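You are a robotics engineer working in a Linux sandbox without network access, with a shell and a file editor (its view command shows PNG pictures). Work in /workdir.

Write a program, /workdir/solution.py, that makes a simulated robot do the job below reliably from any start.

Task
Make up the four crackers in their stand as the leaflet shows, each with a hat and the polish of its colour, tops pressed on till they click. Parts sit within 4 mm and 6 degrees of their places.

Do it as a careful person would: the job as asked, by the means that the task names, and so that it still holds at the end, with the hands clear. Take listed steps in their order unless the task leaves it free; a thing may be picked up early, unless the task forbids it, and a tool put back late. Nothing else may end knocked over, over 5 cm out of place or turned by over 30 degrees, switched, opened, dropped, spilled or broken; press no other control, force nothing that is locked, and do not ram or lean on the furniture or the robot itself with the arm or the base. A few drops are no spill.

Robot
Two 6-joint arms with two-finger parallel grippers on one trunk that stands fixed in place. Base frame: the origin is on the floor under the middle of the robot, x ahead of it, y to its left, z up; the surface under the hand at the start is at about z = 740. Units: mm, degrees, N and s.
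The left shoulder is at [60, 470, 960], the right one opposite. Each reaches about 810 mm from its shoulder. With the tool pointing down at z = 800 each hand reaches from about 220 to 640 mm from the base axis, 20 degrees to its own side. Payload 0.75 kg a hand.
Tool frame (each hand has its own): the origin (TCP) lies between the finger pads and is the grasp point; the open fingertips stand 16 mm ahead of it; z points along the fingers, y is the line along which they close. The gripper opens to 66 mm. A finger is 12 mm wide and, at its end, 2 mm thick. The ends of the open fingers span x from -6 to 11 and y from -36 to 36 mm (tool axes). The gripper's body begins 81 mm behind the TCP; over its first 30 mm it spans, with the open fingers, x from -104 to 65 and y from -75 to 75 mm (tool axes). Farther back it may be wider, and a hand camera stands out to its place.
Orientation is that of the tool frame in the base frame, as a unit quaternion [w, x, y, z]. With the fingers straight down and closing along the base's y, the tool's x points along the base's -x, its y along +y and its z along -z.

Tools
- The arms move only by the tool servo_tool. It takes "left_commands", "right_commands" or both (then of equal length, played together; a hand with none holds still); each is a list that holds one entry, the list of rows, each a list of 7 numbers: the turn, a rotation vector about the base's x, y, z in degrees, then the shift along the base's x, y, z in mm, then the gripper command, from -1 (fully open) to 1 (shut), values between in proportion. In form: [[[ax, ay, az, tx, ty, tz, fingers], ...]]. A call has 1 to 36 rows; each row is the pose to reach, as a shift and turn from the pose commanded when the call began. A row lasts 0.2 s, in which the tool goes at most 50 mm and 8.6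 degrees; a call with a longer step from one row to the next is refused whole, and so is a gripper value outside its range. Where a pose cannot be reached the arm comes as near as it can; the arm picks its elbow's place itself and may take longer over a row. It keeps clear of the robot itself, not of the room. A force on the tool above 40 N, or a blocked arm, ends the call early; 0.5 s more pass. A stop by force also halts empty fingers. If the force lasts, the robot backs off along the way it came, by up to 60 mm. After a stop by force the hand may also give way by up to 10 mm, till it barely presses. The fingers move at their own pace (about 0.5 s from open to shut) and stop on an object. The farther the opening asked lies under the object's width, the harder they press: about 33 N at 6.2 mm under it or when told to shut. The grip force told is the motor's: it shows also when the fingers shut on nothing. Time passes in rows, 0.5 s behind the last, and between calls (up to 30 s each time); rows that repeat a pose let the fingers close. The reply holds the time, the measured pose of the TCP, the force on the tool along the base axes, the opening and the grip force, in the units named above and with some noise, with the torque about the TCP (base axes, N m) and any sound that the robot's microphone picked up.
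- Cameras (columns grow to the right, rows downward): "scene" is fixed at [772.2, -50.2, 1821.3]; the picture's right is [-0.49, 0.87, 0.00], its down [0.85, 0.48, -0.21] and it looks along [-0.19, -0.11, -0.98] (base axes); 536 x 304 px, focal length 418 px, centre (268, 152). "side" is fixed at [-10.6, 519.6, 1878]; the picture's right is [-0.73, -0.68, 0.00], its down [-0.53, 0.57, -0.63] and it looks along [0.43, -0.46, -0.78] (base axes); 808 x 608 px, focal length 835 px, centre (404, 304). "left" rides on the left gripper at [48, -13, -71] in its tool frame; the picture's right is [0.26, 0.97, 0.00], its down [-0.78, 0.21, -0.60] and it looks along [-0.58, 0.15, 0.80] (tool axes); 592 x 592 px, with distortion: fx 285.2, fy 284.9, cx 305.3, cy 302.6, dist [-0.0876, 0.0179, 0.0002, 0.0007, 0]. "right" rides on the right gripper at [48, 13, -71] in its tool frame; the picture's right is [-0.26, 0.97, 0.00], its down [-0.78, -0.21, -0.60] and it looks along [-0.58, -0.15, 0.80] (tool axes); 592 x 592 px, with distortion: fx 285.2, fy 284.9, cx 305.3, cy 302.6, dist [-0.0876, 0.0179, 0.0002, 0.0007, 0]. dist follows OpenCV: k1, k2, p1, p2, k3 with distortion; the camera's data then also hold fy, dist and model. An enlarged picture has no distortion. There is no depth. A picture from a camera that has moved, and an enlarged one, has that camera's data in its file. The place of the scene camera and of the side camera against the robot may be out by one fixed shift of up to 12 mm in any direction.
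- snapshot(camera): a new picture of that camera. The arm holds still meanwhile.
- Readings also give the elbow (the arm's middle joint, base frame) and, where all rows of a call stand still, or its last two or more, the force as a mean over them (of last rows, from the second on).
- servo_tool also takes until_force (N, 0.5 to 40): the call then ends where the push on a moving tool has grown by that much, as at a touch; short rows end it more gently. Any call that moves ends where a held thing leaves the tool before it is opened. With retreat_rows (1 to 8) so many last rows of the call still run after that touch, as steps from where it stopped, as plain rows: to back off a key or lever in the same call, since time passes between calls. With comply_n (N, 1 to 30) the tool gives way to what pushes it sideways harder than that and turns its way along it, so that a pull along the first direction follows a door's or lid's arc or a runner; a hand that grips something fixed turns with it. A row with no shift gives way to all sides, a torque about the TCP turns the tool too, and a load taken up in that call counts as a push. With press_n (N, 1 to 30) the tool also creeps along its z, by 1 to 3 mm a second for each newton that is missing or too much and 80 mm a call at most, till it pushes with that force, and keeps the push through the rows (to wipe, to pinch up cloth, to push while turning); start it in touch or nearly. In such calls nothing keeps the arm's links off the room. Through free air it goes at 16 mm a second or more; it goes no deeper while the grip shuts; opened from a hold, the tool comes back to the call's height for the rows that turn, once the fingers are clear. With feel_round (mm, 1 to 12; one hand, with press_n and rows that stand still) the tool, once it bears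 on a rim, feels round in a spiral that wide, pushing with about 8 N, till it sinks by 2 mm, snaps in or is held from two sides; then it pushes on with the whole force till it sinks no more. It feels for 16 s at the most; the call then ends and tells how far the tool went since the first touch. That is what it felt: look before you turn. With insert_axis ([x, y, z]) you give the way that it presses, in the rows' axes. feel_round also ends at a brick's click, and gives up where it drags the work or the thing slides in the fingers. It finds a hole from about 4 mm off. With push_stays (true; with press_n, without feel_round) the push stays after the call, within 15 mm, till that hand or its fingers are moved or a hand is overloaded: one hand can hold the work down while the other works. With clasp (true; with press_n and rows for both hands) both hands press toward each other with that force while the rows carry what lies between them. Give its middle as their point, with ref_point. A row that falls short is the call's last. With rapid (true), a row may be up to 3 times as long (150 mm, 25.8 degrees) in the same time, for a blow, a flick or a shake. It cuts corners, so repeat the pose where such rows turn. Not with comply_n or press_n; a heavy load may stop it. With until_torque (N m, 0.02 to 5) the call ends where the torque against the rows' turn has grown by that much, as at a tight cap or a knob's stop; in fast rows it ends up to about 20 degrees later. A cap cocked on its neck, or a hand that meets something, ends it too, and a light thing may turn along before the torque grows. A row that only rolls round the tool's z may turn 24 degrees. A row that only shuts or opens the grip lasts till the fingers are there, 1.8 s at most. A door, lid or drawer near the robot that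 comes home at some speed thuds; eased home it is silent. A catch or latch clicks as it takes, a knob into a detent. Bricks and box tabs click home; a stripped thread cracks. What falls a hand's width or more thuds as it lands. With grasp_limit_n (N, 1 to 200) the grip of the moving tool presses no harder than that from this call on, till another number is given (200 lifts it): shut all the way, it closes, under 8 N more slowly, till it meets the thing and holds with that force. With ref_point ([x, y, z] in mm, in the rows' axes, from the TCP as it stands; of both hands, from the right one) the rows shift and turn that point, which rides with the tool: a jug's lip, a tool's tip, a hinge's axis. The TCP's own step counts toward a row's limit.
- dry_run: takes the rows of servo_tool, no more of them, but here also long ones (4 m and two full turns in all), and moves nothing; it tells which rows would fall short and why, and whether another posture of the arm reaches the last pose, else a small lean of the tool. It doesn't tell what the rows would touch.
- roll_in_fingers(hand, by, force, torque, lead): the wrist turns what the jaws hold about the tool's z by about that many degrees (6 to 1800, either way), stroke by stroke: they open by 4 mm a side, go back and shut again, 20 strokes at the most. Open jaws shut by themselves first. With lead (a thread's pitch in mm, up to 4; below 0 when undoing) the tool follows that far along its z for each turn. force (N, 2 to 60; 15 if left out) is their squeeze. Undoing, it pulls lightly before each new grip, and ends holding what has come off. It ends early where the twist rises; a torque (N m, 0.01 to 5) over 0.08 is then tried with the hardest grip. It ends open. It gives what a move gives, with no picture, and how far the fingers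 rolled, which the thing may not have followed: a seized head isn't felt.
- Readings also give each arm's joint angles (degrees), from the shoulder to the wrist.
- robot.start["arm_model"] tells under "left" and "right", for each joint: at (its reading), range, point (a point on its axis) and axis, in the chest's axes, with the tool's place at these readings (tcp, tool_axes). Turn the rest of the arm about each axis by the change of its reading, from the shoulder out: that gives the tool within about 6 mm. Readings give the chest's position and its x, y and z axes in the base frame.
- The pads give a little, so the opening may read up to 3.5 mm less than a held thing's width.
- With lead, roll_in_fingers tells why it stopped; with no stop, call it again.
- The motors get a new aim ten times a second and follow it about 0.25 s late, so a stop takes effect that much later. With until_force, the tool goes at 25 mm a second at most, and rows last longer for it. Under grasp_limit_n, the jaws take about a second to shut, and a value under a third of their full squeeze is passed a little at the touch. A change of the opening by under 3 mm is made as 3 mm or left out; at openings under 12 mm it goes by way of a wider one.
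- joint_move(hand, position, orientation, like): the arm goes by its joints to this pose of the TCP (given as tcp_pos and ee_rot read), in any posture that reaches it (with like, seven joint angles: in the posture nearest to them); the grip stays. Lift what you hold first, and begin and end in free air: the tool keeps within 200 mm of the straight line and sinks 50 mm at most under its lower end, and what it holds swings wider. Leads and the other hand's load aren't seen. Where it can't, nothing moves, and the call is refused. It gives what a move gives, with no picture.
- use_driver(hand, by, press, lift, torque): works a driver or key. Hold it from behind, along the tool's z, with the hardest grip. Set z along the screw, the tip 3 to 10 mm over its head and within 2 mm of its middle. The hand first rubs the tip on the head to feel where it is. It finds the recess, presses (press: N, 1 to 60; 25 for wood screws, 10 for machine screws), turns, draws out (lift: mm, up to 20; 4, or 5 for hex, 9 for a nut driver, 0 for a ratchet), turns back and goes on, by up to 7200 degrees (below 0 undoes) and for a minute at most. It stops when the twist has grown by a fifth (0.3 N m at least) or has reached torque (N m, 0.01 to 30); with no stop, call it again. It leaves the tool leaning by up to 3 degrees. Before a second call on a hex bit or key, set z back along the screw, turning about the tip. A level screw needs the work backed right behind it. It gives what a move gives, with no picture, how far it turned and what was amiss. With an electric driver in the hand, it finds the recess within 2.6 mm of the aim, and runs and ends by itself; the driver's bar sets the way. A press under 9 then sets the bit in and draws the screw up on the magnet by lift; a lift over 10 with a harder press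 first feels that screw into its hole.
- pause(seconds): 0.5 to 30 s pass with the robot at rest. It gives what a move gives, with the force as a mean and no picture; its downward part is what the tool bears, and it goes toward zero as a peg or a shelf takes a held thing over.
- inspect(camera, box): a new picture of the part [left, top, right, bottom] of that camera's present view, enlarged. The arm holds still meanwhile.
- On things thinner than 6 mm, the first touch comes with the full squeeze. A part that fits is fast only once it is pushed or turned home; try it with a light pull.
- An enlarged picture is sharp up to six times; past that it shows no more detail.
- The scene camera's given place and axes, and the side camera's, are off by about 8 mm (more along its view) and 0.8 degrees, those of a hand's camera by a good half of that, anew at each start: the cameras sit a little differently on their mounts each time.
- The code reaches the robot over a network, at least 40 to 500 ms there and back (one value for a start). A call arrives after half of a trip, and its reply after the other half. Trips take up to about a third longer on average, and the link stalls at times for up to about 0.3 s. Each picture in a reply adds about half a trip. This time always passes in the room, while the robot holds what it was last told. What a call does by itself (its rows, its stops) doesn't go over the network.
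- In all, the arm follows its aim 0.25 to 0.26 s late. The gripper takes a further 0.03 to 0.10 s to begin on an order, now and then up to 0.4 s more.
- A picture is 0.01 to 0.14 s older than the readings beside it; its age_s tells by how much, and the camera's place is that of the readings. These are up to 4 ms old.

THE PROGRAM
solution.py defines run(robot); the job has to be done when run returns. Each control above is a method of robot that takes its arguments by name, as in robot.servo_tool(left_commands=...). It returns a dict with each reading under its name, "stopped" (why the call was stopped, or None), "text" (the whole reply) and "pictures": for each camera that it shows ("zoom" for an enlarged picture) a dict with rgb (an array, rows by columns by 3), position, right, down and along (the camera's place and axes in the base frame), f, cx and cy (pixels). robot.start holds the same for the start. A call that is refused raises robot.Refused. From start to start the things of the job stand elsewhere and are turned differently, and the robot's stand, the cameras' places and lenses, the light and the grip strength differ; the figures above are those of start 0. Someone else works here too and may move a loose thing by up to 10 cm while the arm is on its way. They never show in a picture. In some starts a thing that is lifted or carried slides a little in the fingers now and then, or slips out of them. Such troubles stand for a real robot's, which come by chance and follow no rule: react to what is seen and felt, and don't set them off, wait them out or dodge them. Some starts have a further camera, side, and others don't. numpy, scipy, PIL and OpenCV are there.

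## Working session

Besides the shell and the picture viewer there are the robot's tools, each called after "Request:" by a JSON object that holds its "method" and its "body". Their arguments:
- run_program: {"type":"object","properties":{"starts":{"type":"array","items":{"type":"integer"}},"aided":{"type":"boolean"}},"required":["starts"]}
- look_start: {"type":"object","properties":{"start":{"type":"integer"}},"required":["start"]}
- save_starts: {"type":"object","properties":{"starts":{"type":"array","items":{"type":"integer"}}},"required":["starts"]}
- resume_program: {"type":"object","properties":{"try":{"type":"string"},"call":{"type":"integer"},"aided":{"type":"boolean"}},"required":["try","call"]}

Start 0 reads:
clock: 0.0
left_tcp_pos: [345.9, 76.0, 1035.1]
left_ee_rot: [-0.004, 0.001, 1.0, 0.005]
left_force: [0.1, -0.2, 1.0]
left_moment: [-0.01, -0.04, 0.01]
left_opening: 66.0
left_finger_force: 0.0
left_joint angles: [54.0, 27.6, 0.0, 55.4, 0.0, 97.9, 53.9]
left_elbow: [173.0, 314.8, 1198.0]
right_tcp_pos: [431.0, -333.3, 1000.4]
right_ee_rot: [-0.004, -0.001, 1.0, -0.001]
right_force: [-0.1, 0.2, 0.5]
right_moment: [0.01, -0.03, 0.02]
right_opening: 66.0
right_finger_force: 0.1
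right_joint angles: [20.2, 8.1, 0.0, 91.2, 0.1, 81.2, 20.0]
right_elbow: [155.0, -435.1, 1249.0]
chest position: [0.1, -0.1, 960.0]
chest axes: [[1.0, 0.0, 0.0], [0.0, 1.0, 0.0], [0.0, 0.0, 1.0]]
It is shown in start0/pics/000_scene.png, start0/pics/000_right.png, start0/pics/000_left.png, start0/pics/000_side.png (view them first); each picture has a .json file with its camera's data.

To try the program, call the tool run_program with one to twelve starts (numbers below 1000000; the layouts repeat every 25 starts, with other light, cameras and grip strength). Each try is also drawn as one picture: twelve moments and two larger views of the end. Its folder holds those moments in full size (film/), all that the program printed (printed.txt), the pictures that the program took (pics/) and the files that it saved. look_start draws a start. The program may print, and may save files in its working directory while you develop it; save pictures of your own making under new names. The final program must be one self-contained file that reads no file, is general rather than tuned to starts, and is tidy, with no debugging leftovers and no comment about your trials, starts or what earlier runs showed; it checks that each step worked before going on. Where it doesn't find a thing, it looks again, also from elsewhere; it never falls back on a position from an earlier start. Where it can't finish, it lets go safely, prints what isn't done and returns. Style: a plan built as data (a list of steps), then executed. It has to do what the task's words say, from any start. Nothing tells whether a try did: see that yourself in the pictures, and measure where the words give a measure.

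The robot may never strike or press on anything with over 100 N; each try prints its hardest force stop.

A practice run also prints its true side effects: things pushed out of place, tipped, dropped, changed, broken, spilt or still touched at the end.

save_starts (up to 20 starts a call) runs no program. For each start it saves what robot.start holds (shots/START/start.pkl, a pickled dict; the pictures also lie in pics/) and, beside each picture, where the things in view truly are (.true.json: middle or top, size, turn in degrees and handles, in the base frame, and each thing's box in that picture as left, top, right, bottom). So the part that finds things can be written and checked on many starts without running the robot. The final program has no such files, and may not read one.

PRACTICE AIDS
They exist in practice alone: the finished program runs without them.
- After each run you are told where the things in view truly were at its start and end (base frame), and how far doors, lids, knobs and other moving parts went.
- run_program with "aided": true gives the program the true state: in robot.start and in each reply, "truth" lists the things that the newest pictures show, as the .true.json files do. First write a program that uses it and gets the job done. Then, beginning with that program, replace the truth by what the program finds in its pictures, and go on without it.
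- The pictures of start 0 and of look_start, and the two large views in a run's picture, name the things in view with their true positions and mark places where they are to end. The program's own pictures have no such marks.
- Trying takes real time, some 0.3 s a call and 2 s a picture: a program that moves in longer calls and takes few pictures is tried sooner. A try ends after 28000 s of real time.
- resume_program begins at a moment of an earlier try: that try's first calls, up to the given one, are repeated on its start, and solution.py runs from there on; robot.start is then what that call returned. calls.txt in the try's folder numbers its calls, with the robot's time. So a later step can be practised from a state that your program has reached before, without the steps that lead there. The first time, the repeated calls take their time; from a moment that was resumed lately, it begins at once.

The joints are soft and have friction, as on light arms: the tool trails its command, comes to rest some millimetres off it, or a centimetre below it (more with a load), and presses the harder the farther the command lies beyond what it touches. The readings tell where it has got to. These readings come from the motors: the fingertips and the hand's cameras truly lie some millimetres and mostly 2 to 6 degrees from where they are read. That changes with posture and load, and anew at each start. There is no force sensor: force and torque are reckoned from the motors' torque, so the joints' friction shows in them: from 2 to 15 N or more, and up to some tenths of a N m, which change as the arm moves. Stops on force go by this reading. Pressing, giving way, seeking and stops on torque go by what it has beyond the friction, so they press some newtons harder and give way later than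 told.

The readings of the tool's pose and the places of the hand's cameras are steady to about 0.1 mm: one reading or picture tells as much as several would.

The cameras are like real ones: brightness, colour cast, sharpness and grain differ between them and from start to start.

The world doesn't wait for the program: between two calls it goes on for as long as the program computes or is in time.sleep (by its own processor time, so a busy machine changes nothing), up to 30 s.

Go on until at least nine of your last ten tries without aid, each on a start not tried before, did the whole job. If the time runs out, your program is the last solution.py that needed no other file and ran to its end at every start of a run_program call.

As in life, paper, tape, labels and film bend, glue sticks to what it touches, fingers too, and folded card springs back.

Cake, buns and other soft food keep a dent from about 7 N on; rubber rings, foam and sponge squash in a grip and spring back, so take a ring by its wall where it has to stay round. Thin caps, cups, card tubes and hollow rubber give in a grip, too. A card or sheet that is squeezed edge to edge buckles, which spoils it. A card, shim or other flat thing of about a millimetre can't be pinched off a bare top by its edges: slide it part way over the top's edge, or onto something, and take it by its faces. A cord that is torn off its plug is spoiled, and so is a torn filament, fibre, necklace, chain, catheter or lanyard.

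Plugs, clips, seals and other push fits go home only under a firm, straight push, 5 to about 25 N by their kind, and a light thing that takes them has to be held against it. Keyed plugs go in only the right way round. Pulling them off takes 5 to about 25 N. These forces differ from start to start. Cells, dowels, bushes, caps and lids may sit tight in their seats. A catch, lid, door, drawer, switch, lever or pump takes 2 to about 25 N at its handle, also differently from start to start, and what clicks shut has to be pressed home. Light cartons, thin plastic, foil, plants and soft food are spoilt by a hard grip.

```bash
cd /workdir; ls -laR . | head -50; cat start0/pics/*.json; nproc; free -g; python3 -V
```

```text
.:
total 16
drwxr-xr-x  4 agent agent 4096 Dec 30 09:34 .
drwxr-xr-x 22 root  root  4096 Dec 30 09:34 ..
drwxr-xr-x  2 agent agent 4096 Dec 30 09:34 pics
drwxr-xr-x  3 agent agent 4096 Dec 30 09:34 start0

./pics:
total 8
drwxr-xr-x 2 agent agent 4096 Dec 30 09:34 .
drwxr-xr-x 4 agent agent 4096 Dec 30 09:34 ..

./start0:
total 12
drwxr-xr-x 3 agent agent 4096 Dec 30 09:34 .
drwxr-xr-x 4 agent agent 4096 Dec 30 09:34 ..
drwxr-xr-x 2 agent agent 4096 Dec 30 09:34 pics

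./start0/pics:
total 2060
drwxr-xr-x 2 agent agent   4096 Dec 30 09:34 .
drwxr-xr-x 3 agent agent   4096 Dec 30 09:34 ..
-rw-r--r-- 1 agent agent    273 Jan  1  1970 000_left.json
-rw-r--r-- 1 agent agent 529030 Jan  1  1970 000_left.png
-rw-r--r-- 1 agent agent    276 Jan  1  1970 000_right.json
-rw-r--r-- 1 agent agent 525494 Jan  1  1970 000_right.png
-rw-r--r-- 1 agent agent    192 Jan  1  1970 000_scene.json
-rw-r--r-- 1 agent agent 308457 Jan  1  1970 000_scene.png
-rw-r--r-- 1 agent agent    197 Jan  1  1970 000_side.json
-rw-r--r-- 1 agent agent 711251 Jan  1  1970 000_side.png
{"position": [299.1, 63.1, 1107.0], "right": [-0.2553, 0.9668, 0.0119], "down": [0.7799, 0.1986, 0.5936], "along": [0.5715, 0.1608, -0.8047], "f": 285.2, "cx": 305.3, "cy": 302.6, "fy": 284.9, "dist": [-0.0876, 0.0179, 0.0002, 0.0007, 0], "model": "radial", "age_s": 0.032}{"position": [383.9, -320.2, 1072.6], "right": [0.253, 0.9674, -0.0038], "down": [0.7809, -0.2019, 0.5911], "along": [0.5711, -0.1525, -0.8066], "f": 285.2, "cx": 305.3, "cy": 302.6, "fy": 284.9, "dist": [-0.0876, 0.0179, 0.0002, 0.0007, 0], "model": "radial", "age_s": 0.023}{"position": [772.2, -50.2, 1821.3], "right": [-0.4928, 0.8701, 0.0], "down": [0.85, 0.4814, -0.2137], "along": [-0.186, -0.1053, -0.9769], "f": 417.6, "cx": 268.0, "cy": 152.0, "age_s": 0.03}{"position": [-10.6, 519.6, 1878.0], "right": [-0.7308, -0.6826, 0.0], "down": [-0.5298, 0.5672, -0.6306], "along": [0.4305, -0.4608, -0.7761], "f": 835.2, "cx": 404.0, "cy": 304.0, "age_s": 0.042}2
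               total        used        free      shared  buff/cache   available
Mem:               3           0           3           0           0           3
Swap:              0           0           0
Python 3.13.15
```

View /workdir/start0/pics/000_scene.png

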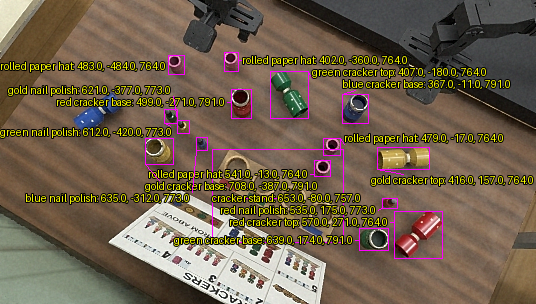

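View /workdir/start0/pics/000_right.png

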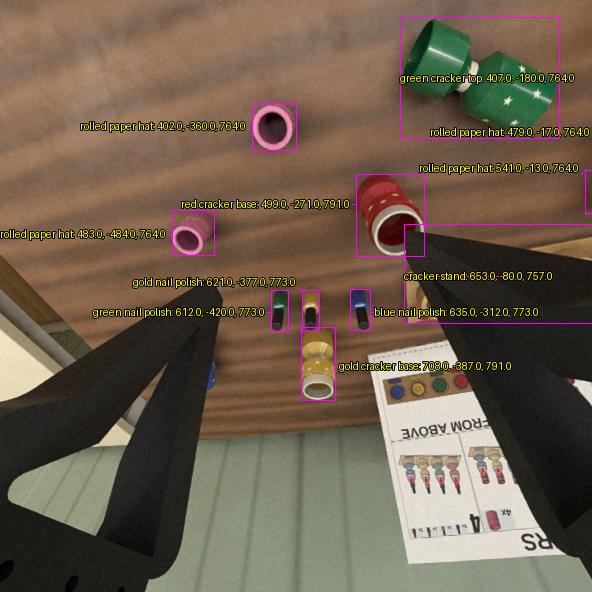

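View /workdir/start0/pics/000_left.png

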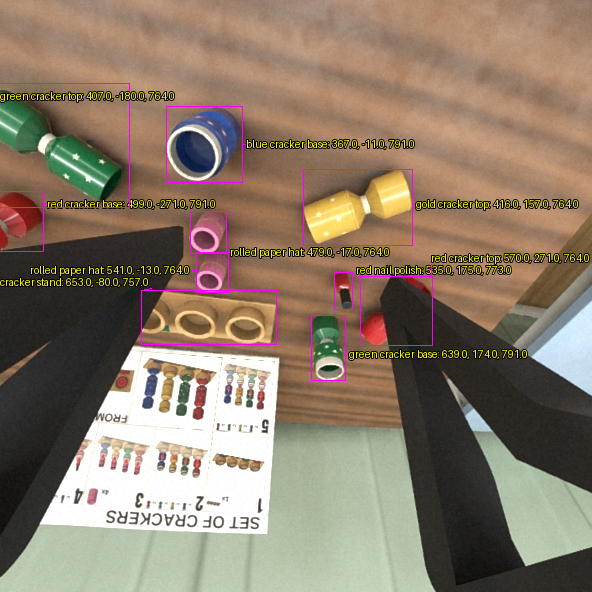

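View /workdir/start0/pics/000_side.png

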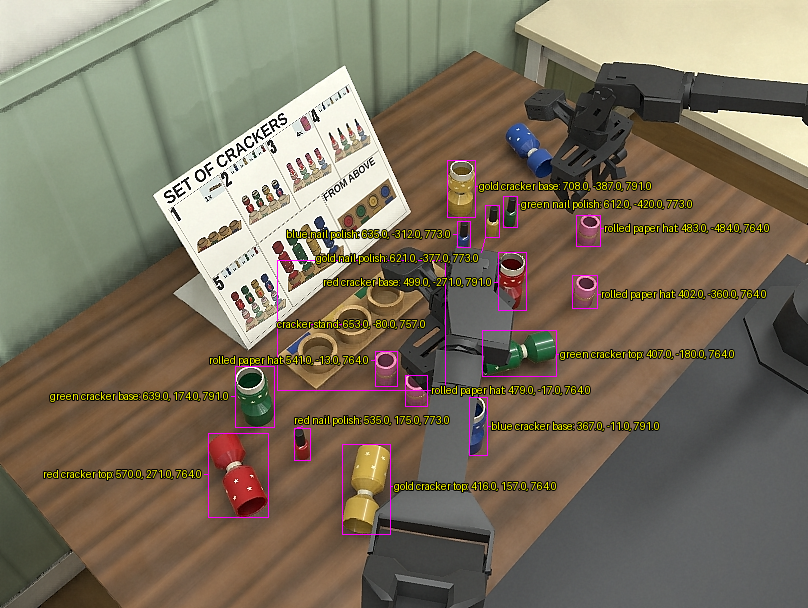

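Request:
{"method": "save_starts", "body": {"starts": [0,1,2,3,4,5,6,7,8,9,10,11,12,13,14,15,16,17,18,19]}}

```text
shots/0: start.pkl, pics/000_scene.true.json, pics/000_right.true.json, pics/000_left.true.json, pics/000_side.true.json
shots/1: start.pkl, pics/000_scene.true.json, pics/000_right.true.json, pics/000_left.true.json, pics/000_side.true.json
shots/2: start.pkl, pics/000_scene.true.json, pics/000_right.true.json, pics/000_left.true.json, pics/000_side.true.json
shots/3: start.pkl, pics/000_scene.true.json, pics/000_right.true.json, pics/000_left.true.json, pics/000_side.true.json
shots/4: start.pkl, pics/000_scene.true.json, pics/000_right.true.json, pics/000_left.true.json, pics/000_side.true.json
shots/5: start.pkl, pics/000_scene.true.json, pics/000_right.true.json, pics/000_left.true.json, pics/000_side.true.json
shots/6: start.pkl, pics/000_scene.true.json, pics/000_right.true.json, pics/000_left.true.json, pics/000_side.true.json
shots/7: start.pkl, pics/000_scene.true.json, pics/000_right.true.json, pics/000_left.true.json, pics/000_side.true.json
shots/8: start.pkl, pics/000_scene.true.json, pics/000_right.true.json, pics/000_left.true.json, pics/000_side.true.json
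shots/9: start.pkl, pics/000_scene.true.json, pics/000_right.true.json, pics/000_left.true.json, pics/000_side.true.json
shots/10: start.pkl, pics/000_scene.true.json, pics/000_right.true.json, pics/000_left.true.json, pics/000_side.true.json
shots/11: start.pkl, pics/000_scene.true.json, pics/000_right.true.json, pics/000_left.true.json, pics/000_side.true.json
shots/12: start.pkl, pics/000_scene.true.json, pics/000_right.true.json, pics/000_left.true.json, pics/000_side.true.json
shots/13: start.pkl, pics/000_scene.true.json, pics/000_right.true.json, pics/000_left.true.json, pics/000_side.true.json
shots/14: start.pkl, pics/000_scene.true.json, pics/000_right.true.json, pics/000_left.true.json, pics/000_side.true.json
shots/15: start.pkl, pics/000_scene.true.json, pics/000_right.true.json, pics/000_left.true.json, pics/000_side.true.json
shots/16: start.pkl, pics/000_scene.true.json, pics/000_right.true.json, pics/000_left.true.json, pics/000_side.true.json
shots/17: start.pkl, pics/000_scene.true.json, pics/000_right.true.json, pics/000_left.true.json, pics/000_side.true.json
shots/18: start.pkl, pics/000_scene.true.json, pics/000_right.true.json, pics/000_left.true.json, pics/000_side.true.json
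shots/19: start.pkl, pics/000_scene.true.json, pics/000_right.true.json, pics/000_left.true.json, pics/000_side.true.json
```

Request:
{"method": "look_start", "body": {"start": 1}}

```text
clock: 0.0
left_tcp_pos: [281.0, 72.6, 1050.0]
left_ee_rot: [-0.004, 0.001, 1.0, 0.006]
left_force: [0.9, -0.4, 0.3]
left_moment: [0.01, 0.06, 0.01]
left_opening: 66.0
left_finger_force: 0.1
left_joint angles: [60.9, 20.0, 0.0, 64.6, 0.0, 96.2, 60.8]
left_elbow: [136.9, 331.0, 1220.8]
right_tcp_pos: [449.1, -388.6, 1031.6]
right_ee_rot: [-0.006, 0.0, 1.0, -0.002]
right_force: [-0.4, -0.5, -0.3]
right_moment: [0.01, 0.01, 0.0]
right_opening: 66.0
right_finger_force: 0.0
right_joint angles: [11.9, 8.0, 0.0, 85.3, -0.1, 87.4, 11.8]
right_elbow: [158.0, -449.0, 1248.8]
chest position: [0.0, 0.1, 960.0]
chest axes: [[1.0, -0.0004, 0.0], [0.0004, 1.0, 0.0], [0.0, 0.0, 1.0]]
pictures: runs/002_start1/pics/000_scene.png, runs/002_start1/pics/000_right.png, runs/002_start1/pics/000_left.png, runs/002_start1/pics/000_side.png
```

```bash
cd /workdir; ls . runs shots; cat shots/0/pics/000_side.true.json; echo; python3 -c "
import pickle
d=pickle.load(open('shots/0/start.pkl','rb'))
for k,v in d.items():
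    if k!='pictures': print(k,':',v)
for k,v in d['pictures'].items(): print(k,{a:(b if a!='rgb' else b.shape) for a,b in v.items()})
"
```

```text
.:
pics
runs
shots
start0

runs:
002_start1

shots:
0
1
10
11
12
13
14
15
16
17
18
19
2
3
4
5
6
7
8
9
{"time_s": 0.0, "things": [{"name": "cracker stand", "centre": [653.0, -80.0, 757.0], "size": [330.0, 95.0, 34.0], "yaw": 91.0, "tilt": 0, "foot_top_z": [740.0, 774.0], "box": [277, 260, 445, 390]}, {"name": "red cracker base", "centre": [499.0, -271.0, 791.0], "size": [48.0, 48.0, 102.0], "yaw": 93.0, "tilt": 0, "foot_top_z": [740.0, 842.0], "box": [498, 252, 526, 310]}, {"name": "rolled paper hat", "centre": [541.0, -13.0, 764.0], "size": [32.0, 32.0, 48.0], "yaw": -7.0, "tilt": 0, "foot_top_z": [740.0, 788.0], "box": [375, 351, 397, 386]}, {"name": "red nail polish", "centre": [535.0, 175.0, 773.0], "size": [22.0, 22.0, 66.0], "yaw": -16.0, "tilt": 0, "foot_top_z": [740.0, 806.0], "box": [294, 428, 310, 460]}, {"name": "green cracker base", "centre": [639.0, 174.0, 791.0], "size": [48.0, 48.0, 102.0], "yaw": -54.0, "tilt": 0, "foot_top_z": [740.0, 842.0], "box": [235, 366, 274, 427]}, {"name": "rolled paper hat", "centre": [479.0, -17.0, 764.0], "size": [32.0, 32.0, 48.0], "yaw": 17.0, "tilt": 0, "foot_top_z": [740.0, 788.0], "box": [405, 375, 427, 406]}, {"name": "green nail polish", "centre": [612.0, -420.0, 773.0], "size": [22.0, 22.0, 66.0], "yaw": 81.0, "tilt": 0, "foot_top_z": [740.0, 806.0], "box": [503, 196, 517, 227]}, {"name": "gold cracker base", "centre": [708.0, -387.0, 791.0], "size": [48.0, 48.0, 102.0], "yaw": 33.0, "tilt": 0, "foot_top_z": [740.0, 842.0], "box": [447, 160, 475, 217]}, {"name": "rolled paper hat", "centre": [402.0, -360.0, 764.0], "size": [32.0, 32.0, 48.0], "yaw": -85.0, "tilt": 0, "foot_top_z":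 [740.0, 788.0], "box": [572, 275, 597, 308]}, {"name": "gold nail polish", "centre": [621.0, -377.0, 773.0], "size": [22.0, 22.0, 66.0], "yaw": 167.0, "tilt": 0, "foot_top_z": [740.0, 806.0], "box": [485, 205, 499, 237]}, {"name": "blue cracker base", "centre": [367.0, -11.0, 791.0], "size": [48.0, 48.0, 102.0], "yaw": 173.0, "tilt": 0, "foot_top_z": [740.0, 842.0], "box": [469, 397, 487, 455]}, {"name": "rolled paper hat", "centre": [483.0, -484.0, 764.0], "size": [32.0, 32.0, 48.0], "yaw": -157.0, "tilt": 0, "foot_top_z": [740.0, 788.0], "box": [576, 215, 600, 246]}, {"name": "blue nail polish", "centre": [635.0, -312.0, 773.0], "size": [22.0, 22.0, 66.0], "yaw": -41.0, "tilt": 0, "foot_top_z": [740.0, 806.0], "box": [457, 221, 470, 247]}, {"name": "red cracker top", "centre": [570.0, 271.0, 764.0], "size": [48.0, 48.0, 118.0], "yaw": -19.0, "tilt": 90, "foot_top_z": [740.0, 788.0], "box": [208, 433, 268, 517]}, {"name": "green cracker top", "centre": [407.0, -180.0, 764.0], "size": [48.0, 48.0, 118.0], "yaw": -121.0, "tilt": 90, "foot_top_z": [740.0, 788.0], "box": [482, 330, 556, 376]}, {"name": "gold cracker top", "centre": [416.0, 157.0, 764.0], "size": [48.0, 48.0, 118.0], "yaw": 124.0, "tilt": 90, "foot_top_z": [740.0, 788.0], "box": [342, 444, 390, 534]}]}
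stopped : None
text : clock: 0.0
left_tcp_pos: [345.9, 76.0, 1035.1]
left_ee_rot: [-0.004, 0.001, 1.0, 0.005]
left_force: [0.1, -0.2, 1.0]
left_moment: [-0.01, -0.04, 0.01]
left_opening: 66.0
left_finger_force: 0.0
left_joint angles: [54.0, 27.6, 0.0, 55.4, 0.0, 97.9, 53.9]
left_elbow: [173.0, 314.8, 1198.0]
right_tcp_pos: [431.0, -333.3, 1000.4]
right_ee_rot: [-0.004, -0.001, 1.0, -0.001]
right_force: [-0.1, 0.2, 0.5]
right_moment: [0.01, -0.03, 0.02]
right_opening: 66.0
right_finger_force: 0.1
right_joint angles: [20.2, 8.1, 0.0, 91.2, 0.1, 81.2, 20.0]
right_elbow: [155.0, -435.1, 1249.0]
chest position: [0.1, -0.1, 960.0]
chest axes: [[1.0, 0.0, 0.0], [0.0, 1.0, 0.0], [0.0, 0.0, 1.0]]
clock : 0.0
left_tcp_pos : [345.9, 76.0, 1035.1]
left_ee_rot : [-0.004, 0.001, 1.0, 0.005]
left_force : [0.1, -0.2, 1.0]
left_moment : [-0.01, -0.04, 0.01]
left_opening : 66.0
left_finger_force : 0.0
left_joint angles : [54.0, 27.6, 0.0, 55.4, 0.0, 97.9, 53.9]
left_elbow : [173.0, 314.8, 1198.0]
right_tcp_pos : [431.0, -333.3, 1000.4]
right_ee_rot : [-0.004, -0.001, 1.0, -0.001]
right_force : [-0.1, 0.2, 0.5]
right_moment : [0.01, -0.03, 0.02]
right_opening : 66.0
right_finger_force : 0.1
right_joint angles : [20.2, 8.1, 0.0, 91.2, 0.1, 81.2, 20.0]
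right_elbow : [155.0, -435.1, 1249.0]
chest position : [0.1, -0.1, 960.0]
chest axes : [[1.0, 0.0, 0.0], [0.0, 1.0, 0.0], [0.0, 0.0, 1.0]]
arm_model : {'left': {'at': [54.03, 27.6, 0.01, 55.35, 0.04, 97.85, 53.89], 'range': [[-175.0, 175.0], [-104.0, 70.0], [0.0, 0.0], [2.0, 178.0], [-175.0, 175.0], [-105.0, 126.0], [-175.0, 175.0]], 'point': [[60.0, 470.0, -48.0], [60.0, 470.0, 0.0], [60.0, 470.0, 0.0], [172.6, 314.8, 238.3], [289.2, 154.2, 262.8], [347.5, 73.8, 275.1], [346.6, 75.0, 170.3]], 'axis': [[0.0, 0.0, -1.0], [0.8093, 0.5874, 0.0], [0.0, 0.0, 0.0], [0.8093, 0.5874, 0.0], [-0.583, 0.8032, -0.1226], [0.8093, 0.5873, -0.0007], [0.0088, -0.0111, 0.9999]], 'slides': [False, False, False, False, False, False, False], 'tcp': [345.9, 76.1, 75.3], 'tool_axes': [[-1.0, 0.0016, 0.0081], [0.0017, 0.9999, 0.011], [-0.008, 0.0111, -0.9999]]}, 'right': {'at': [20.19, 8.13, 0.0, 91.2, 0.11, 81.23, 20.0], 'range': [[-175.0, 175.0], [-104.0, 70.0], [0.0, 0.0], [2.0, 178.0], [-175.0, 175.0], [-105.0, 126.0], [-175.0, 175.0]], 'point': [[60.0, -470.0, -48.1], [60.0, -470.0, 0.0], [60.0, -470.0, 0.0], [155.2, -435.0, 288.6], [340.4, -366.9, 256.1], [433.0, -332.8, 239.9], [432.0, -333.0, 135.2]], 'axis': [[0.0, 0.0, 1.0], [-0.3451, 0.9386, 0.0], [0.0, 0.0, 0.0], [-0.3451, 0.9386, 0.0], [0.9261, 0.3406, -0.1622], [-0.3448, 0.9387, 0.0019], [-0.0098, -0.0016, -1.0]], 'slides': [False, False, False, False, False, False, False], 'tcp': [431.1, -333.2, 40.2], 'tool_axes': [[-1.0, -0.0022, 0.009], [-0.0022, 1.0, -0.0016], [-0.009, -0.0016, -1.0]]}}
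scene {'position': array([ 772.2,  -50.2, 1821.3]), 'right': array([-0.4928,  0.8701,  0.    ]), 'down': array([ 0.85  ,  0.4814, -0.2137]), 'along': array([-0.186 , -0.1053, -0.9769]), 'f': 417.6, 'cx': 268.0, 'cy': 152.0, 'age_s': 0.03, 'rgb': (304, 536, 3)}
right {'position': array([ 383.9, -320.2, 1072.6]), 'right': array([ 0.253 ,  0.9674, -0.0038]), 'down': array([ 0.7809, -0.2019,  0.5911]), 'along': array([ 0.5711, -0.1525, -0.8066]), 'f': 285.2, 'cx': 305.3, 'cy': 302.6, 'fy': 284.9, 'dist': array([-0.0876,  0.0179,  0.0002,  0.0007,  0.    ]), 'model': 'radial', 'age_s': 0.023, 'rgb': (592, 592, 3)}
left {'position': array([ 299.1,   63.1, 1107. ]), 'right': array([-0.2553,  0.9668,  0.0119]), 'down': array([0.7799, 0.1986, 0.5936]), 'along': array([ 0.5715,  0.1608, -0.8047]), 'f': 285.2, 'cx': 305.3, 'cy': 302.6, 'fy': 284.9, 'dist': array([-0.0876,  0.0179,  0.0002,  0.0007,  0.    ]), 'model': 'radial', 'age_s': 0.032, 'rgb': (592, 592, 3)}
side {'position': array([ -10.6,  519.6, 1878. ]), 'right': array([-0.7308, -0.6826,  0.    ]), 'down': array([-0.5298,  0.5672, -0.6306]), 'along': array([ 0.4305, -0.4608, -0.7761]), 'f': 835.2, 'cx': 404.0, 'cy': 304.0, 'age_s': 0.042, 'rgb': (608, 808, 3)}
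```

Request:
{"method": "save_starts", "body": {"starts": [20,21,22,23,24,25,26,27,28,29,30,31,32,33,34,35,36,37,38,39]}}

```text
shots/20: start.pkl, pics/000_scene.true.json, pics/000_right.true.json, pics/000_left.true.json, pics/000_side.true.json
shots/21: start.pkl, pics/000_scene.true.json, pics/000_right.true.json, pics/000_left.true.json, pics/000_side.true.json
shots/22: start.pkl, pics/000_scene.true.json, pics/000_right.true.json, pics/000_left.true.json, pics/000_side.true.json
shots/23: start.pkl, pics/000_scene.true.json, pics/000_right.true.json, pics/000_left.true.json, pics/000_side.true.json
shots/24: start.pkl, pics/000_scene.true.json, pics/000_right.true.json, pics/000_left.true.json, pics/000_side.true.json
shots/25: start.pkl, pics/000_scene.true.json, pics/000_right.true.json, pics/000_left.true.json, pics/000_side.true.json
shots/26: start.pkl, pics/000_scene.true.json, pics/000_right.true.json, pics/000_left.true.json, pics/000_side.true.json
shots/27: start.pkl, pics/000_scene.true.json, pics/000_right.true.json, pics/000_left.true.json, pics/000_side.true.json
shots/28: start.pkl, pics/000_scene.true.json, pics/000_right.true.json, pics/000_left.true.json, pics/000_side.true.json
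shots/29: start.pkl, pics/000_scene.true.json, pics/000_right.true.json, pics/000_left.true.json, pics/000_side.true.json
shots/30: start.pkl, pics/000_scene.true.json, pics/000_right.true.json, pics/000_left.true.json, pics/000_side.true.json
shots/31: start.pkl, pics/000_scene.true.json, pics/000_right.true.json, pics/000_left.true.json, pics/000_side.true.json
shots/32: start.pkl, pics/000_scene.true.json, pics/000_right.true.json, pics/000_left.true.json, pics/000_side.true.json
shots/33: start.pkl, pics/000_scene.true.json, pics/000_right.true.json, pics/000_left.true.json, pics/000_side.true.json
shots/34: start.pkl, pics/000_scene.true.json, pics/000_right.true.json, pics/000_left.true.json, pics/000_side.true.json
shots/35: start.pkl, pics/000_scene.true.json, pics/000_right.true.json, pics/000_left.true.json, pics/000_side.true.json
shots/36: start.pkl, pics/000_scene.true.json, pics/000_right.true.json, pics/000_left.true.json, pics/000_side.true.json
shots/37: start.pkl, pics/000_scene.true.json, pics/000_right.true.json, pics/000_left.true.json, pics/000_side.true.json
shots/38: start.pkl, pics/000_scene.true.json, pics/000_right.true.json, pics/000_left.true.json, pics/000_side.true.json
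shots/39: start.pkl, pics/000_scene.true.json, pics/000_right.true.json, pics/000_left.true.json, pics/000_side.true.json
```

View /workdir/runs/002_start1/pics/000_side.png

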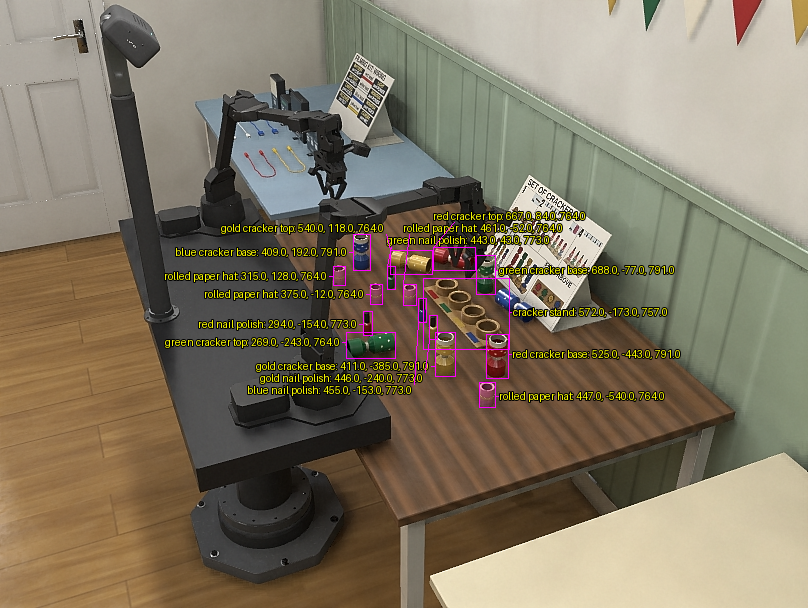

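```bash
cd /workdir; mkdir -p dev; cat > dev/survey.py <<'E'
import json,glob,pickle,numpy as np
for s in range(40):
    d=pickle.load(open(f'shots/{s}/start.pkl','rb'))
    th={}
    for f in glob.glob(f'shots/{s}/pics/*.true.json'):
        for t in json.load(open(f))['things']:
            th[(t['name'],tuple(t['centre']))]=t
    print(s,list(d['pictures']),len(th), 'scene',d['pictures']['scene']['position'],d['pictures']['scene']['f'], 'L',d['left_tcp_pos'],'R',d['right_tcp_pos'],d['chest position'])
    if s<26:
      for k in sorted(th):
        t=th[k]; print('    ',t['name'],t['centre'],t['size'],t['yaw'],t['tilt'],t['foot_top_z'], {a:b for a,b in t.items() if a not in('name','centre','size','yaw','tilt','foot_top_z','box')} or '')
E
python3 dev/survey.py > dev/survey.txt; grep -v '^   ' dev/survey.txt; grep stand dev/survey.txt; head -60 dev/survey.txt; cut -d[ -f1 dev/survey.txt | grep '^   ' | sort | uniq -c
```

```text
0 ['scene', 'right', 'left', 'side'] 16 scene [ 772.2  -50.2 1821.3] 417.6 L [345.9, 76.0, 1035.1] R [431.0, -333.3, 1000.4] [0.1, -0.1, 960.0]
1 ['scene', 'right', 'left', 'side'] 16 scene [ 170.6 -376.6 1782.8] 379.8 L [281.0, 72.6, 1050.0] R [449.1, -388.6, 1031.6] [0.0, 0.1, 960.0]
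2 ['scene', 'right', 'left', 'side'] 16 scene [ 620.2   32.2 1835.2] 302.0 L [328.8, 133.0, 1058.6] R [341.4, -93.9, 1039.3] [0.1, -0.1, 960.1]
3 ['scene', 'right', 'left', 'side'] 16 scene [ 113.9 -314.4 2175.5] 417.6 L [352.7, 21.9, 955.1] R [349.6, -322.7, 1032.0] [-0.0, 0.1, 960.0]
4 ['scene', 'right', 'left', 'side'] 16 scene [ 120.7 -166.  2187.5] 417.6 L [260.6, 127.3, 1072.7] R [371.0, -192.1, 981.9] [-0.1, -0.1, 960.0]
5 ['scene', 'right', 'left', 'side'] 16 scene [ 181.1   68.7 1832.4] 336.5 L [353.7, -3.6, 953.7] R [383.8, -382.7, 980.4] [0.1, 0.1, 960.0]
6 ['scene', 'right', 'left', 'side'] 16 scene [ 260.4 -243.  1746.5] 332.7 L [332.8, 254.0, 1081.1] R [289.5, -13.7, 1036.0] [0.1, -0.1, 960.1]
7 ['scene', 'right', 'left', 'side'] 16 scene [ 277.5  -59.  1895.5] 339.2 L [352.0, 35.0, 954.5] R [364.4, -348.3, 988.5] [-0.0, -0.0, 960.1]
8 ['scene', 'right', 'left', 'side'] 16 scene [ 269.8   -9.5 1851.5] 267.7 L [288.9, 30.9, 1036.8] R [380.9, -308.9, 980.6] [-0.1, 0.1, 960.1]
9 ['scene', 'right', 'left', 'side'] 16 scene [ 265.8   68.1 1831.1] 289.0 L [287.5, 41.1, 1057.1] R [398.5, -322.2, 1036.2] [0.2, 0.1, 959.9]
10 ['scene', 'right', 'left', 'side'] 16 scene [ 495.3 -141.4 1871.3] 289.8 L [344.1, 82.8, 993.3] R [313.3, -165.5, 1050.4] [0.1, -0.2, 960.1]
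11 ['scene', 'right', 'left', 'side'] 16 scene [ 310.7  -23.4 1829.7] 410.0 L [367.1, 201.4, 1016.5] R [263.0, -122.3, 1080.3] [-0.1, 0.2, 959.9]
12 ['scene', 'right', 'left', 'side'] 16 scene [ 318.5  -74.6 1793.6] 368.9 L [324.2, 142.9, 1057.5] R [384.6, -162.4, 983.9] [0.0, -0.1, 960.1]
13 ['scene', 'right', 'left', 'side'] 16 scene [ 247.   107.1 1866.6] 269.4 L [276.5, 88.3, 1067.2] R [379.4, -176.0, 986.6] [-0.0, -0.1, 959.9]
14 ['scene', 'right', 'left', 'side'] 16 scene [ 302.   -83.9 1781.8] 387.7 L [313.2, 165.7, 1041.0] R [263.0, -121.9, 1073.1] [-0.1, -0.1, 960.1]
15 ['scene', 'right', 'left', 'side'] 16 scene [ 268.9 -285.7 1841.4] 343.6 L [325.7, 139.5, 1029.5] R [322.6, -145.9, 1006.8] [0.1, -0.2, 960.0]
16 ['scene', 'right', 'left', 'side'] 16 scene [ 524.5 -235.3 1820.5] 319.9 L [345.8, 76.7, 1035.9] R [348.5, -231.7, 1011.5] [0.1, 0.1, 960.1]
17 ['scene', 'right', 'left', 'side'] 16 scene [ 574.7  -71.3 1787.3] 338.0 L [335.8, 114.7, 1009.1] R [394.8, -281.8, 1014.7] [0.1, -0.1, 960.0]
18 ['scene', 'right', 'left', 'side'] 16 scene [ 155.6 -202.1 2166.6] 417.6 L [353.9, 5.1, 952.9] R [398.1, -306.1, 1086.5] [-0.0, 0.2, 960.1]
19 ['scene', 'right', 'left', 'side'] 16 scene [ 318.3 -187.5 1823.6] 395.7 L [347.1, 69.2, 981.5] R [468.6, -364.0, 1026.0] [-0.0, 0.0, 960.1]
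20 ['scene', 'right', 'left', 'side'] 16 scene [ 281.1  257.7 1783.4] 357.7 L [376.8, 237.2, 985.4] R [336.6, -111.1, 1047.8] [0.1, -0.0, 960.2]
21 ['scene', 'right', 'left', 'side'] 16 scene [ 148.2 -257.7 1814.4] 407.0 L [344.5, 80.9, 981.3] R [417.2, -313.3, 1033.2] [-0.1, -0.1, 960.0]
22 ['scene', 'right', 'left', 'side'] 16 scene [ 287.   216.4 1828.6] 368.4 L [276.7, 86.5, 1052.9] R [357.1, -216.7, 998.1] [0.2, 0.0, 960.0]
23 ['scene', 'right', 'left', 'side'] 16 scene [ 235.3 -464.9 1829. ] 325.3 L [337.1, 110.9, 1049.0] R [315.4, -161.4, 1033.4] [-0.0, -0.1, 960.0]
24 ['scene', 'right', 'left', 'side'] 16 scene [ 287.  -212.8 1846.2] 262.4 L [399.3, 305.8, 1074.7] R [343.3, -85.5, 983.9] [0.2, 0.1, 959.9]
25 ['scene', 'right', 'left', 'side'] 16 scene [ 307.4 -262.3 1831.2] 417.6 L [343.4, 86.0, 994.3] R [356.4, -218.3, 994.7] [-0.1, 0.1, 960.0]
26 ['scene', 'right', 'left', 'side'] 16 scene [ 268.1 -475.4 1773.2] 349.7 L [283.7, 60.5, 1065.2] R [334.9, -250.4, 1031.9] [0.1, -0.0, 959.9]
27 ['scene', 'right', 'left', 'side'] 16 scene [ 268.9   66.  1822.1] 398.1 L [271.3, 103.9, 1075.2] R [341.0, -93.4, 981.4] [-0.1, 0.2, 959.9]
28 ['scene', 'right', 'left', 'side'] 16 scene [ 119.1   66.8 1807.1] 353.6 L [349.0, 55.2, 999.5] R [390.3, -278.9, 1019.7] [0.2, -0.0, 960.0]
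29 ['scene', 'right', 'left', 'side'] 16 scene [ 127.2 -177.9 2188. ] 417.6 L [332.5, 121.7, 1027.6] R [399.8, -227.0, 1030.9] [-0.1, 0.0, 960.0]
30 ['scene', 'right', 'left', 'side'] 16 scene [ 398.4  -80.6 1896.9] 307.8 L [353.5, 9.0, 953.8] R [349.5, -305.1, 1056.9] [0.2, -0.0, 959.8]
31 ['scene', 'right', 'left', 'side'] 16 scene [ 159.7 -102.7 2116.1] 417.6 L [396.3, 277.9, 1033.6] R [282.8, -64.5, 1051.0] [-0.1, -0.0, 960.0]
32 ['scene', 'right', 'left', 'side'] 16 scene [ 597.4 -296.8 1887.5] 260.4 L [289.1, 25.4, 1043.1] R [364.7, -283.4, 1048.1] [-0.0, 0.1, 959.9]
33 ['scene', 'right', 'left', 'side'] 16 scene [ 280.6 -302.4 1852.1] 303.3 L [282.1, 68.9, 1073.4] R [336.8, -315.9, 983.7] [0.1, -0.0, 960.1]
34 ['scene', 'right', 'left', 'side'] 16 scene [ 236.9 -287.9 1837. ] 337.2 L [342.7, 89.4, 993.3] R [432.1, -255.9, 1003.5] [0.1, -0.1, 959.9]
35 ['scene', 'right', 'left', 'side'] 16 scene [ 517.2  -30.4 1866. ] 231.3 L [284.3, 57.1, 1055.8] R [347.0, -233.5, 1050.9] [-0.0, -0.0, 960.0]
36 ['scene', 'right', 'left', 'side'] 16 scene [  81.  -152.  2127.9] 417.6 L [269.0, 110.1, 1081.6] R [278.2, -81.9, 1084.2] [-0.0, -0.2, 959.8]
37 ['scene', 'right', 'left', 'side'] 16 scene [ 175.   145.1 1731.5] 323.6 L [374.5, 186.8, 992.2] R [393.5, -203.5, 987.0] [0.1, -0.1, 960.0]
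38 ['scene', 'right', 'left', 'side'] 16 scene [ -21.3   69.5 2172.4] 417.6 L [379.8, 174.2, 981.1] R [312.3, -167.3, 1060.2] [-0.1, -0.0, 960.0]
39 ['scene', 'right', 'left', 'side'] 16 scene [ 533.2 -176.3 1790. ] 341.3 L [370.2, 193.7, 1026.1] R [317.2, -157.3, 1081.5] [-0.1, 0.1, 960.0]
     cracker stand [653.0, -80.0, 757.0] [330.0, 95.0, 34.0] 91.0 0 [740.0, 774.0] 
     cracker stand [572.0, -173.0, 757.0] [330.0, 95.0, 34.0] -89.0 0 [740.0, 774.0] 
     cracker stand [587.0, -76.0, 757.0] [330.0, 95.0, 34.0] -103.0 0 [740.0, 774.0] 
     cracker stand [609.0, -86.0, 757.0] [330.0, 95.0, 34.0] -109.0 0 [740.0, 774.0] 
     cracker stand [599.0, -62.0, 757.0] [330.0, 95.0, 34.0] -122.0 0 [740.0, 774.0] 
     cracker stand [559.0, -204.0, 757.0] [330.0, 95.0, 34.0] 91.0 0 [740.0, 774.0] 
     cracker stand [563.0, 50.0, 757.0] [330.0, 95.0, 34.0] -90.0 0 [740.0, 774.0] 
     cracker stand [598.0, -176.0, 757.0] [330.0, 95.0, 34.0] -64.0 0 [740.0, 774.0] 
     cracker stand [565.0, -194.0, 757.0] [330.0, 95.0, 34.0] -89.0 0 [740.0, 774.0] 
     cracker stand [555.0, -121.0, 757.0] [330.0, 95.0, 34.0] -93.0 0 [740.0, 774.0] 
     cracker stand [397.0, -283.0, 757.0] [330.0, 95.0, 34.0] 179.0 0 [740.0, 774.0] 
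     cracker stand [618.0, -83.0, 757.0] [330.0, 95.0, 34.0] -111.0 0 [740.0, 774.0] 
     cracker stand [554.0, -75.0, 757.0] [330.0, 95.0, 34.0] -85.0 0 [740.0, 774.0] 
     cracker stand [501.0, -82.0, 757.0] [330.0, 95.0, 34.0] 89.0 0 [740.0, 774.0] 
     cracker stand [533.0, -53.0, 757.0] [330.0, 95.0, 34.0] -91.0 0 [740.0, 774.0] 
     cracker stand [562.0, -150.0, 757.0] [330.0, 95.0, 34.0] -90.0 0 [740.0, 774.0] 
     cracker stand [568.0, -160.0, 757.0] [330.0, 95.0, 34.0] -89.0 0 [740.0, 774.0] 
     cracker stand [562.0, -50.0, 757.0] [330.0, 95.0, 34.0] -90.0 0 [740.0, 774.0] 
     cracker stand [561.0, -144.0, 757.0] [330.0, 95.0, 34.0] -90.0 0 [740.0, 774.0] 
     cracker stand [621.0, -186.0, 757.0] [330.0, 95.0, 34.0] 70.0 0 [740.0, 774.0] 
     cracker stand [551.0, 78.0, 757.0] [330.0, 95.0, 34.0] -86.0 0 [740.0, 774.0] 
     cracker stand [564.0, -188.0, 757.0] [330.0, 95.0, 34.0] -88.0 0 [740.0, 774.0] 
     cracker stand [608.0, -87.0, 757.0] [330.0, 95.0, 34.0] -65.0 0 [740.0, 774.0] 
     cracker stand [648.0, -191.0, 757.0] [330.0, 95.0, 34.0] 99.0 0 [740.0, 774.0] 
     cracker stand [630.0, 53.0, 757.0] [330.0, 95.0, 34.0] 97.0 0 [740.0, 774.0] 
     cracker stand [653.0, -80.0, 757.0] [330.0, 95.0, 34.0] 91.0 0 [740.0, 774.0] 
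0 ['scene', 'right', 'left', 'side'] 16 scene [ 772.2  -50.2 1821.3] 417.6 L [345.9, 76.0, 1035.1] R [431.0, -333.3, 1000.4] [0.1, -0.1, 960.0]
     blue cracker base [367.0, -11.0, 791.0] [48.0, 48.0, 102.0] 173.0 0 [740.0, 842.0] 
     blue nail polish [635.0, -312.0, 773.0] [22.0, 22.0, 66.0] -41.0 0 [740.0, 806.0] 
     cracker stand [653.0, -80.0, 757.0] [330.0, 95.0, 34.0] 91.0 0 [740.0, 774.0] 
     gold cracker base [708.0, -387.0, 791.0] [48.0, 48.0, 102.0] 33.0 0 [740.0, 842.0] 
     gold cracker top [416.0, 157.0, 764.0] [48.0, 48.0, 118.0] 124.0 90 [740.0, 788.0] 
     gold nail polish [621.0, -377.0, 773.0] [22.0, 22.0, 66.0] 167.0 0 [740.0, 806.0] 
     green cracker base [639.0, 174.0, 791.0] [48.0, 48.0, 102.0] -54.0 0 [740.0, 842.0] 
     green cracker top [407.0, -180.0, 764.0] [48.0, 48.0, 118.0] -121.0 90 [740.0, 788.0] 
     green nail polish [612.0, -420.0, 773.0] [22.0, 22.0, 66.0] 81.0 0 [740.0, 806.0] 
     red cracker base [499.0, -271.0, 791.0] [48.0, 48.0, 102.0] 93.0 0 [740.0, 842.0] 
     red cracker top [570.0, 271.0, 764.0] [48.0, 48.0, 118.0] -19.0 90 [740.0, 788.0] 
     red nail polish [535.0, 175.0, 773.0] [22.0, 22.0, 66.0] -16.0 0 [740.0, 806.0] 
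     rolled paper hat [402.0, -360.0, 764.0] [32.0, 32.0, 48.0] -85.0 0 [740.0, 788.0] 
     rolled paper hat [479.0, -17.0, 764.0] [32.0, 32.0, 48.0] 17.0 0 [740.0, 788.0] 
     rolled paper hat [483.0, -484.0, 764.0] [32.0, 32.0, 48.0] -157.0 0 [740.0, 788.0] 
     rolled paper hat [541.0, -13.0, 764.0] [32.0, 32.0, 48.0] -7.0 0 [740.0, 788.0] 
1 ['scene', 'right', 'left', 'side'] 16 scene [ 170.6 -376.6 1782.8] 379.8 L [281.0, 72.6, 1050.0] R [449.1, -388.6, 1031.6] [0.0, 0.1, 960.0]
     blue cracker base [409.0, 192.0, 791.0] [48.0, 48.0, 102.0] 95.0 0 [740.0, 842.0] 
     blue nail polish [455.0, -153.0, 773.0] [22.0, 22.0, 66.0] -143.0 0 [740.0, 806.0] 
     cracker stand [572.0, -173.0, 757.0] [330.0, 95.0, 34.0] -89.0 0 [740.0, 774.0] 
     gold cracker base [411.0, -385.0, 791.0] [48.0, 48.0, 102.0] -136.0 0 [740.0, 842.0] 
     gold cracker top [540.0, 118.0, 764.0] [48.0, 48.0, 118.0] 131.0 90 [740.0, 788.0] 
     gold nail polish [446.0, -240.0, 773.0] [22.0, 22.0, 66.0] -163.0 0 [740.0, 806.0] 
     green cracker base [688.0, -77.0, 791.0] [48.0, 48.0, 102.0] -6.0 0 [740.0, 842.0] 
     green cracker top [269.0, -243.0, 764.0] [48.0, 48.0, 118.0] 175.0 90 [740.0, 788.0] 
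     green nail polish [443.0, 43.0, 773.0] [22.0, 22.0, 66.0] -134.0 0 [740.0, 806.0] 
     red cracker base [525.0, -443.0, 791.0] [48.0, 48.0, 102.0] -22.0 0 [740.0, 842.0] 
     red cracker top [667.0, 84.0, 764.0] [48.0, 48.0, 118.0] 128.0 90 [740.0, 788.0] 
     red nail polish [294.0, -154.0, 773.0] [22.0, 22.0, 66.0] 152.0 0 [740.0, 806.0] 
     rolled paper hat [315.0, 128.0, 764.0] [32.0, 32.0, 48.0] -111.0 0 [740.0, 788.0] 
     rolled paper hat [375.0, -12.0, 764.0] [32.0, 32.0, 48.0] -98.0 0 [740.0, 788.0] 
     rolled paper hat [447.0, -540.0, 764.0] [32.0, 32.0, 48.0] 42.0 0 [740.0, 788.0] 
     rolled paper hat [461.0, -52.0, 764.0] [32.0, 32.0, 48.0] -104.0 0 [740.0, 788.0] 
2 ['scene', 'right', 'left', 'side'] 16 scene [ 620.2   32.2 1835.2] 302.0 L [328.8, 133.0, 1058.6] R [341.4, -93.9, 1039.3] [0.1, -0.1, 960.1]
     blue cracker base [392.0, 162.0, 791.0] [48.0, 48.0, 102.0] 169.0 0 [740.0, 842.0] 
     blue nail polish [464.0, -291.0, 773.0] [22.0, 22.0, 66.0] 85.0 0 [740.0, 806.0] 
     cracker stand [587.0, -76.0, 757.0] [330.0, 95.0, 34.0] -103.0 0 [740.0, 774.0] 
     gold cracker base [314.0, -142.0, 791.0] [48.0, 48.0, 102.0] -78.0 0 [740.0, 842.0] 
     gold cracker top [472.0, 340.0, 764.0] [48.0, 48.0, 118.0] -26.0 90 [740.0, 788.0] 
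     gold nail polish [449.0, 47.0, 773.0] [22.0, 22.0, 66.0] -37.0 0 [740.0, 806.0] 
     green cracker base [696.0, 263.0, 791.0] [48.0, 48.0, 102.0] -14.0 0 [740.0, 842.0] 
     green cracker top [681.0, -377.0, 764.0] [48.0, 48.0, 118.0] -138.0 90 [740.0, 788.0] 
     green nail polish [292.0, -48.0, 773.0] [22.0, 22.0, 66.0] -127.0 0 [740.0, 806.0] 
     red cracker base [572.0, -306.0, 791.0] [48.0, 48.0, 102.0] -75.0 0 [740.0, 842.0] 
     red cracker top [553.0, 157.0, 764.0] [48.0, 48.0, 118.0] 180.0 90 [740.0, 788.0] 
     red nail polish [615.0, 263.0, 773.0] [22.0, 22.0, 66.0] -39.0 0 [740.0, 806.0] 
     rolled paper hat [358.0, -27.0, 764.0] [32.0, 32.0, 48.0] -89.0 0 [740.0, 788.0] 
     rolled paper hat [388.0, -90.0, 764.0] [32.0, 32.0, 48.0] 126.0 0 [740.0, 788.0] 
     rolled paper hat [510.0, -426.0, 764.0] [32.0, 32.0, 48.0] -56.0 0 [740.0, 788.0] 
     rolled paper hat [587.0, 334.0, 764.0] [32.0, 32.0, 48.0] -70.0 0 [740.0, 788.0] 
3 ['scene', 'right', 'left', 'side'] 16 scene [ 113.9 -314.4 2175.5] 417.6 L [352.7, 21.9, 955.1] R [349.6, -322.7, 1032.0] [-0.0, 0.1, 960.0]
     blue cracker base [258.0, -15.0, 791.0] [48.0, 48.0, 102.0] -27.0 0 [740.0, 842.0] 
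     blue nail polish [515.0, -296.0, 773.0] [22.0, 22.0, 66.0] -76.0 0 [740.0, 806.0] 
     cracker stand [609.0, -86.0, 757.0] [330.0, 95.0, 34.0] -109.0 0 [740.0, 774.0] 
     gold cracker base [334.0, -247.0, 791.0] [48.0, 48.0, 102.0] 149.0 0 [740.0, 842.0] 
     gold cracker top [407.0, 7.0, 764.0] [48.0, 48.0, 118.0] -91.0 90 [740.0, 788.0] 
     gold nail polish [448.0, -118.0, 773.0] [22.0, 22.0, 66.0] -77.0 0 [740.0, 806.0] 
     green cracker base [453.0, 324.0, 791.0] [48.0, 48.0, 102.0] 125.0 0 [740.0, 842.0] 
     green cracker top [403.0, -497.0, 764.0] [48.0, 48.0, 118.0] 159.0 90 [740.0, 788.0] 
     26      blue cracker base 
     26      blue nail polish 
     26      cracker stand 
     26      gold cracker base 
     26      gold cracker top 
     26      gold nail polish 
     26      green cracker base 
     26      green cracker top 
     26      green nail polish 
     26      red cracker base 
     26      red cracker top 
     26      red nail polish 
    104      rolled paper hat 
```

```bash
cd /workdir; cat > dev/mont.py <<'E'
import pickle,numpy as np,cv2,sys
def mont(ims,cols,size=None):
    if size: ims=[cv2.resize(i,size,interpolation=cv2.INTER_AREA) for i in ims]
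    h=max(i.shape[0] for i in ims); w=max(i.shape[1] for i in ims)
    rows=(len(ims)+cols-1)//cols
    o=np.zeros((rows*h,cols*w,3),np.uint8)
    for k,i in enumerate(ims): o[k//cols*h:k//cols*h+i.shape[0],k%cols*w:k%cols*w+i.shape[1]]=i
    return o
if __name__=='__main__':
    cam=sys.argv[1]; ims=[]
    for s in sys.argv[4:]:
        d=pickle.load(open(f'shots/{s}/start.pkl','rb'))
        im=d['pictures'][cam]['rgb'][:,:,::-1].copy(); cv2.putText(im,s,(5,20),0,0.7,(0,255,255),2); ims.append(im)
    cv2.imwrite(sys.argv[2],mont(ims,int(sys.argv[3])))
E
python3 dev/mont.py scene dev/m1.png 3 0 1 2 3 4 5 6 7 8 9 10 11; python3 dev/mont.py scene dev/m2.png 3 12 13 14 15 16 17 18 19 20 21 22 23; python3 -c "import matplotlib; print(matplotlib.__version__)"; python3 -c "import torch"; python3 -c "import sklearn"; python3 -c "import mujoco"; pip list 2>/dev/null; which gcc g++ cc
```

```text
Traceback (most recent call last):
  File "<string>", line 1, in <module>
    import matplotlib; print(matplotlib.__version__)
    ^^^^^^^^^^^^^^^^^
ModuleNotFoundError: No module named 'matplotlib'
Traceback (most recent call last):
  File "<string>", line 1, in <module>
    import torch
ModuleNotFoundError: No module named 'torch'
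Traceback (most recent call last):
  File "<string>", line 1, in <module>
    import sklearn
ModuleNotFoundError: No module named 'sklearn'
which: no gcc in (/usr/local/sbin:/usr/local/bin:/usr/sbin:/usr/bin:/sbin:/bin)
which: no g++ in (/usr/local/sbin:/usr/local/bin:/usr/sbin:/usr/bin:/sbin:/bin)
which: no cc in (/usr/local/sbin:/usr/local/bin:/usr/sbin:/usr/bin:/sbin:/bin)
```

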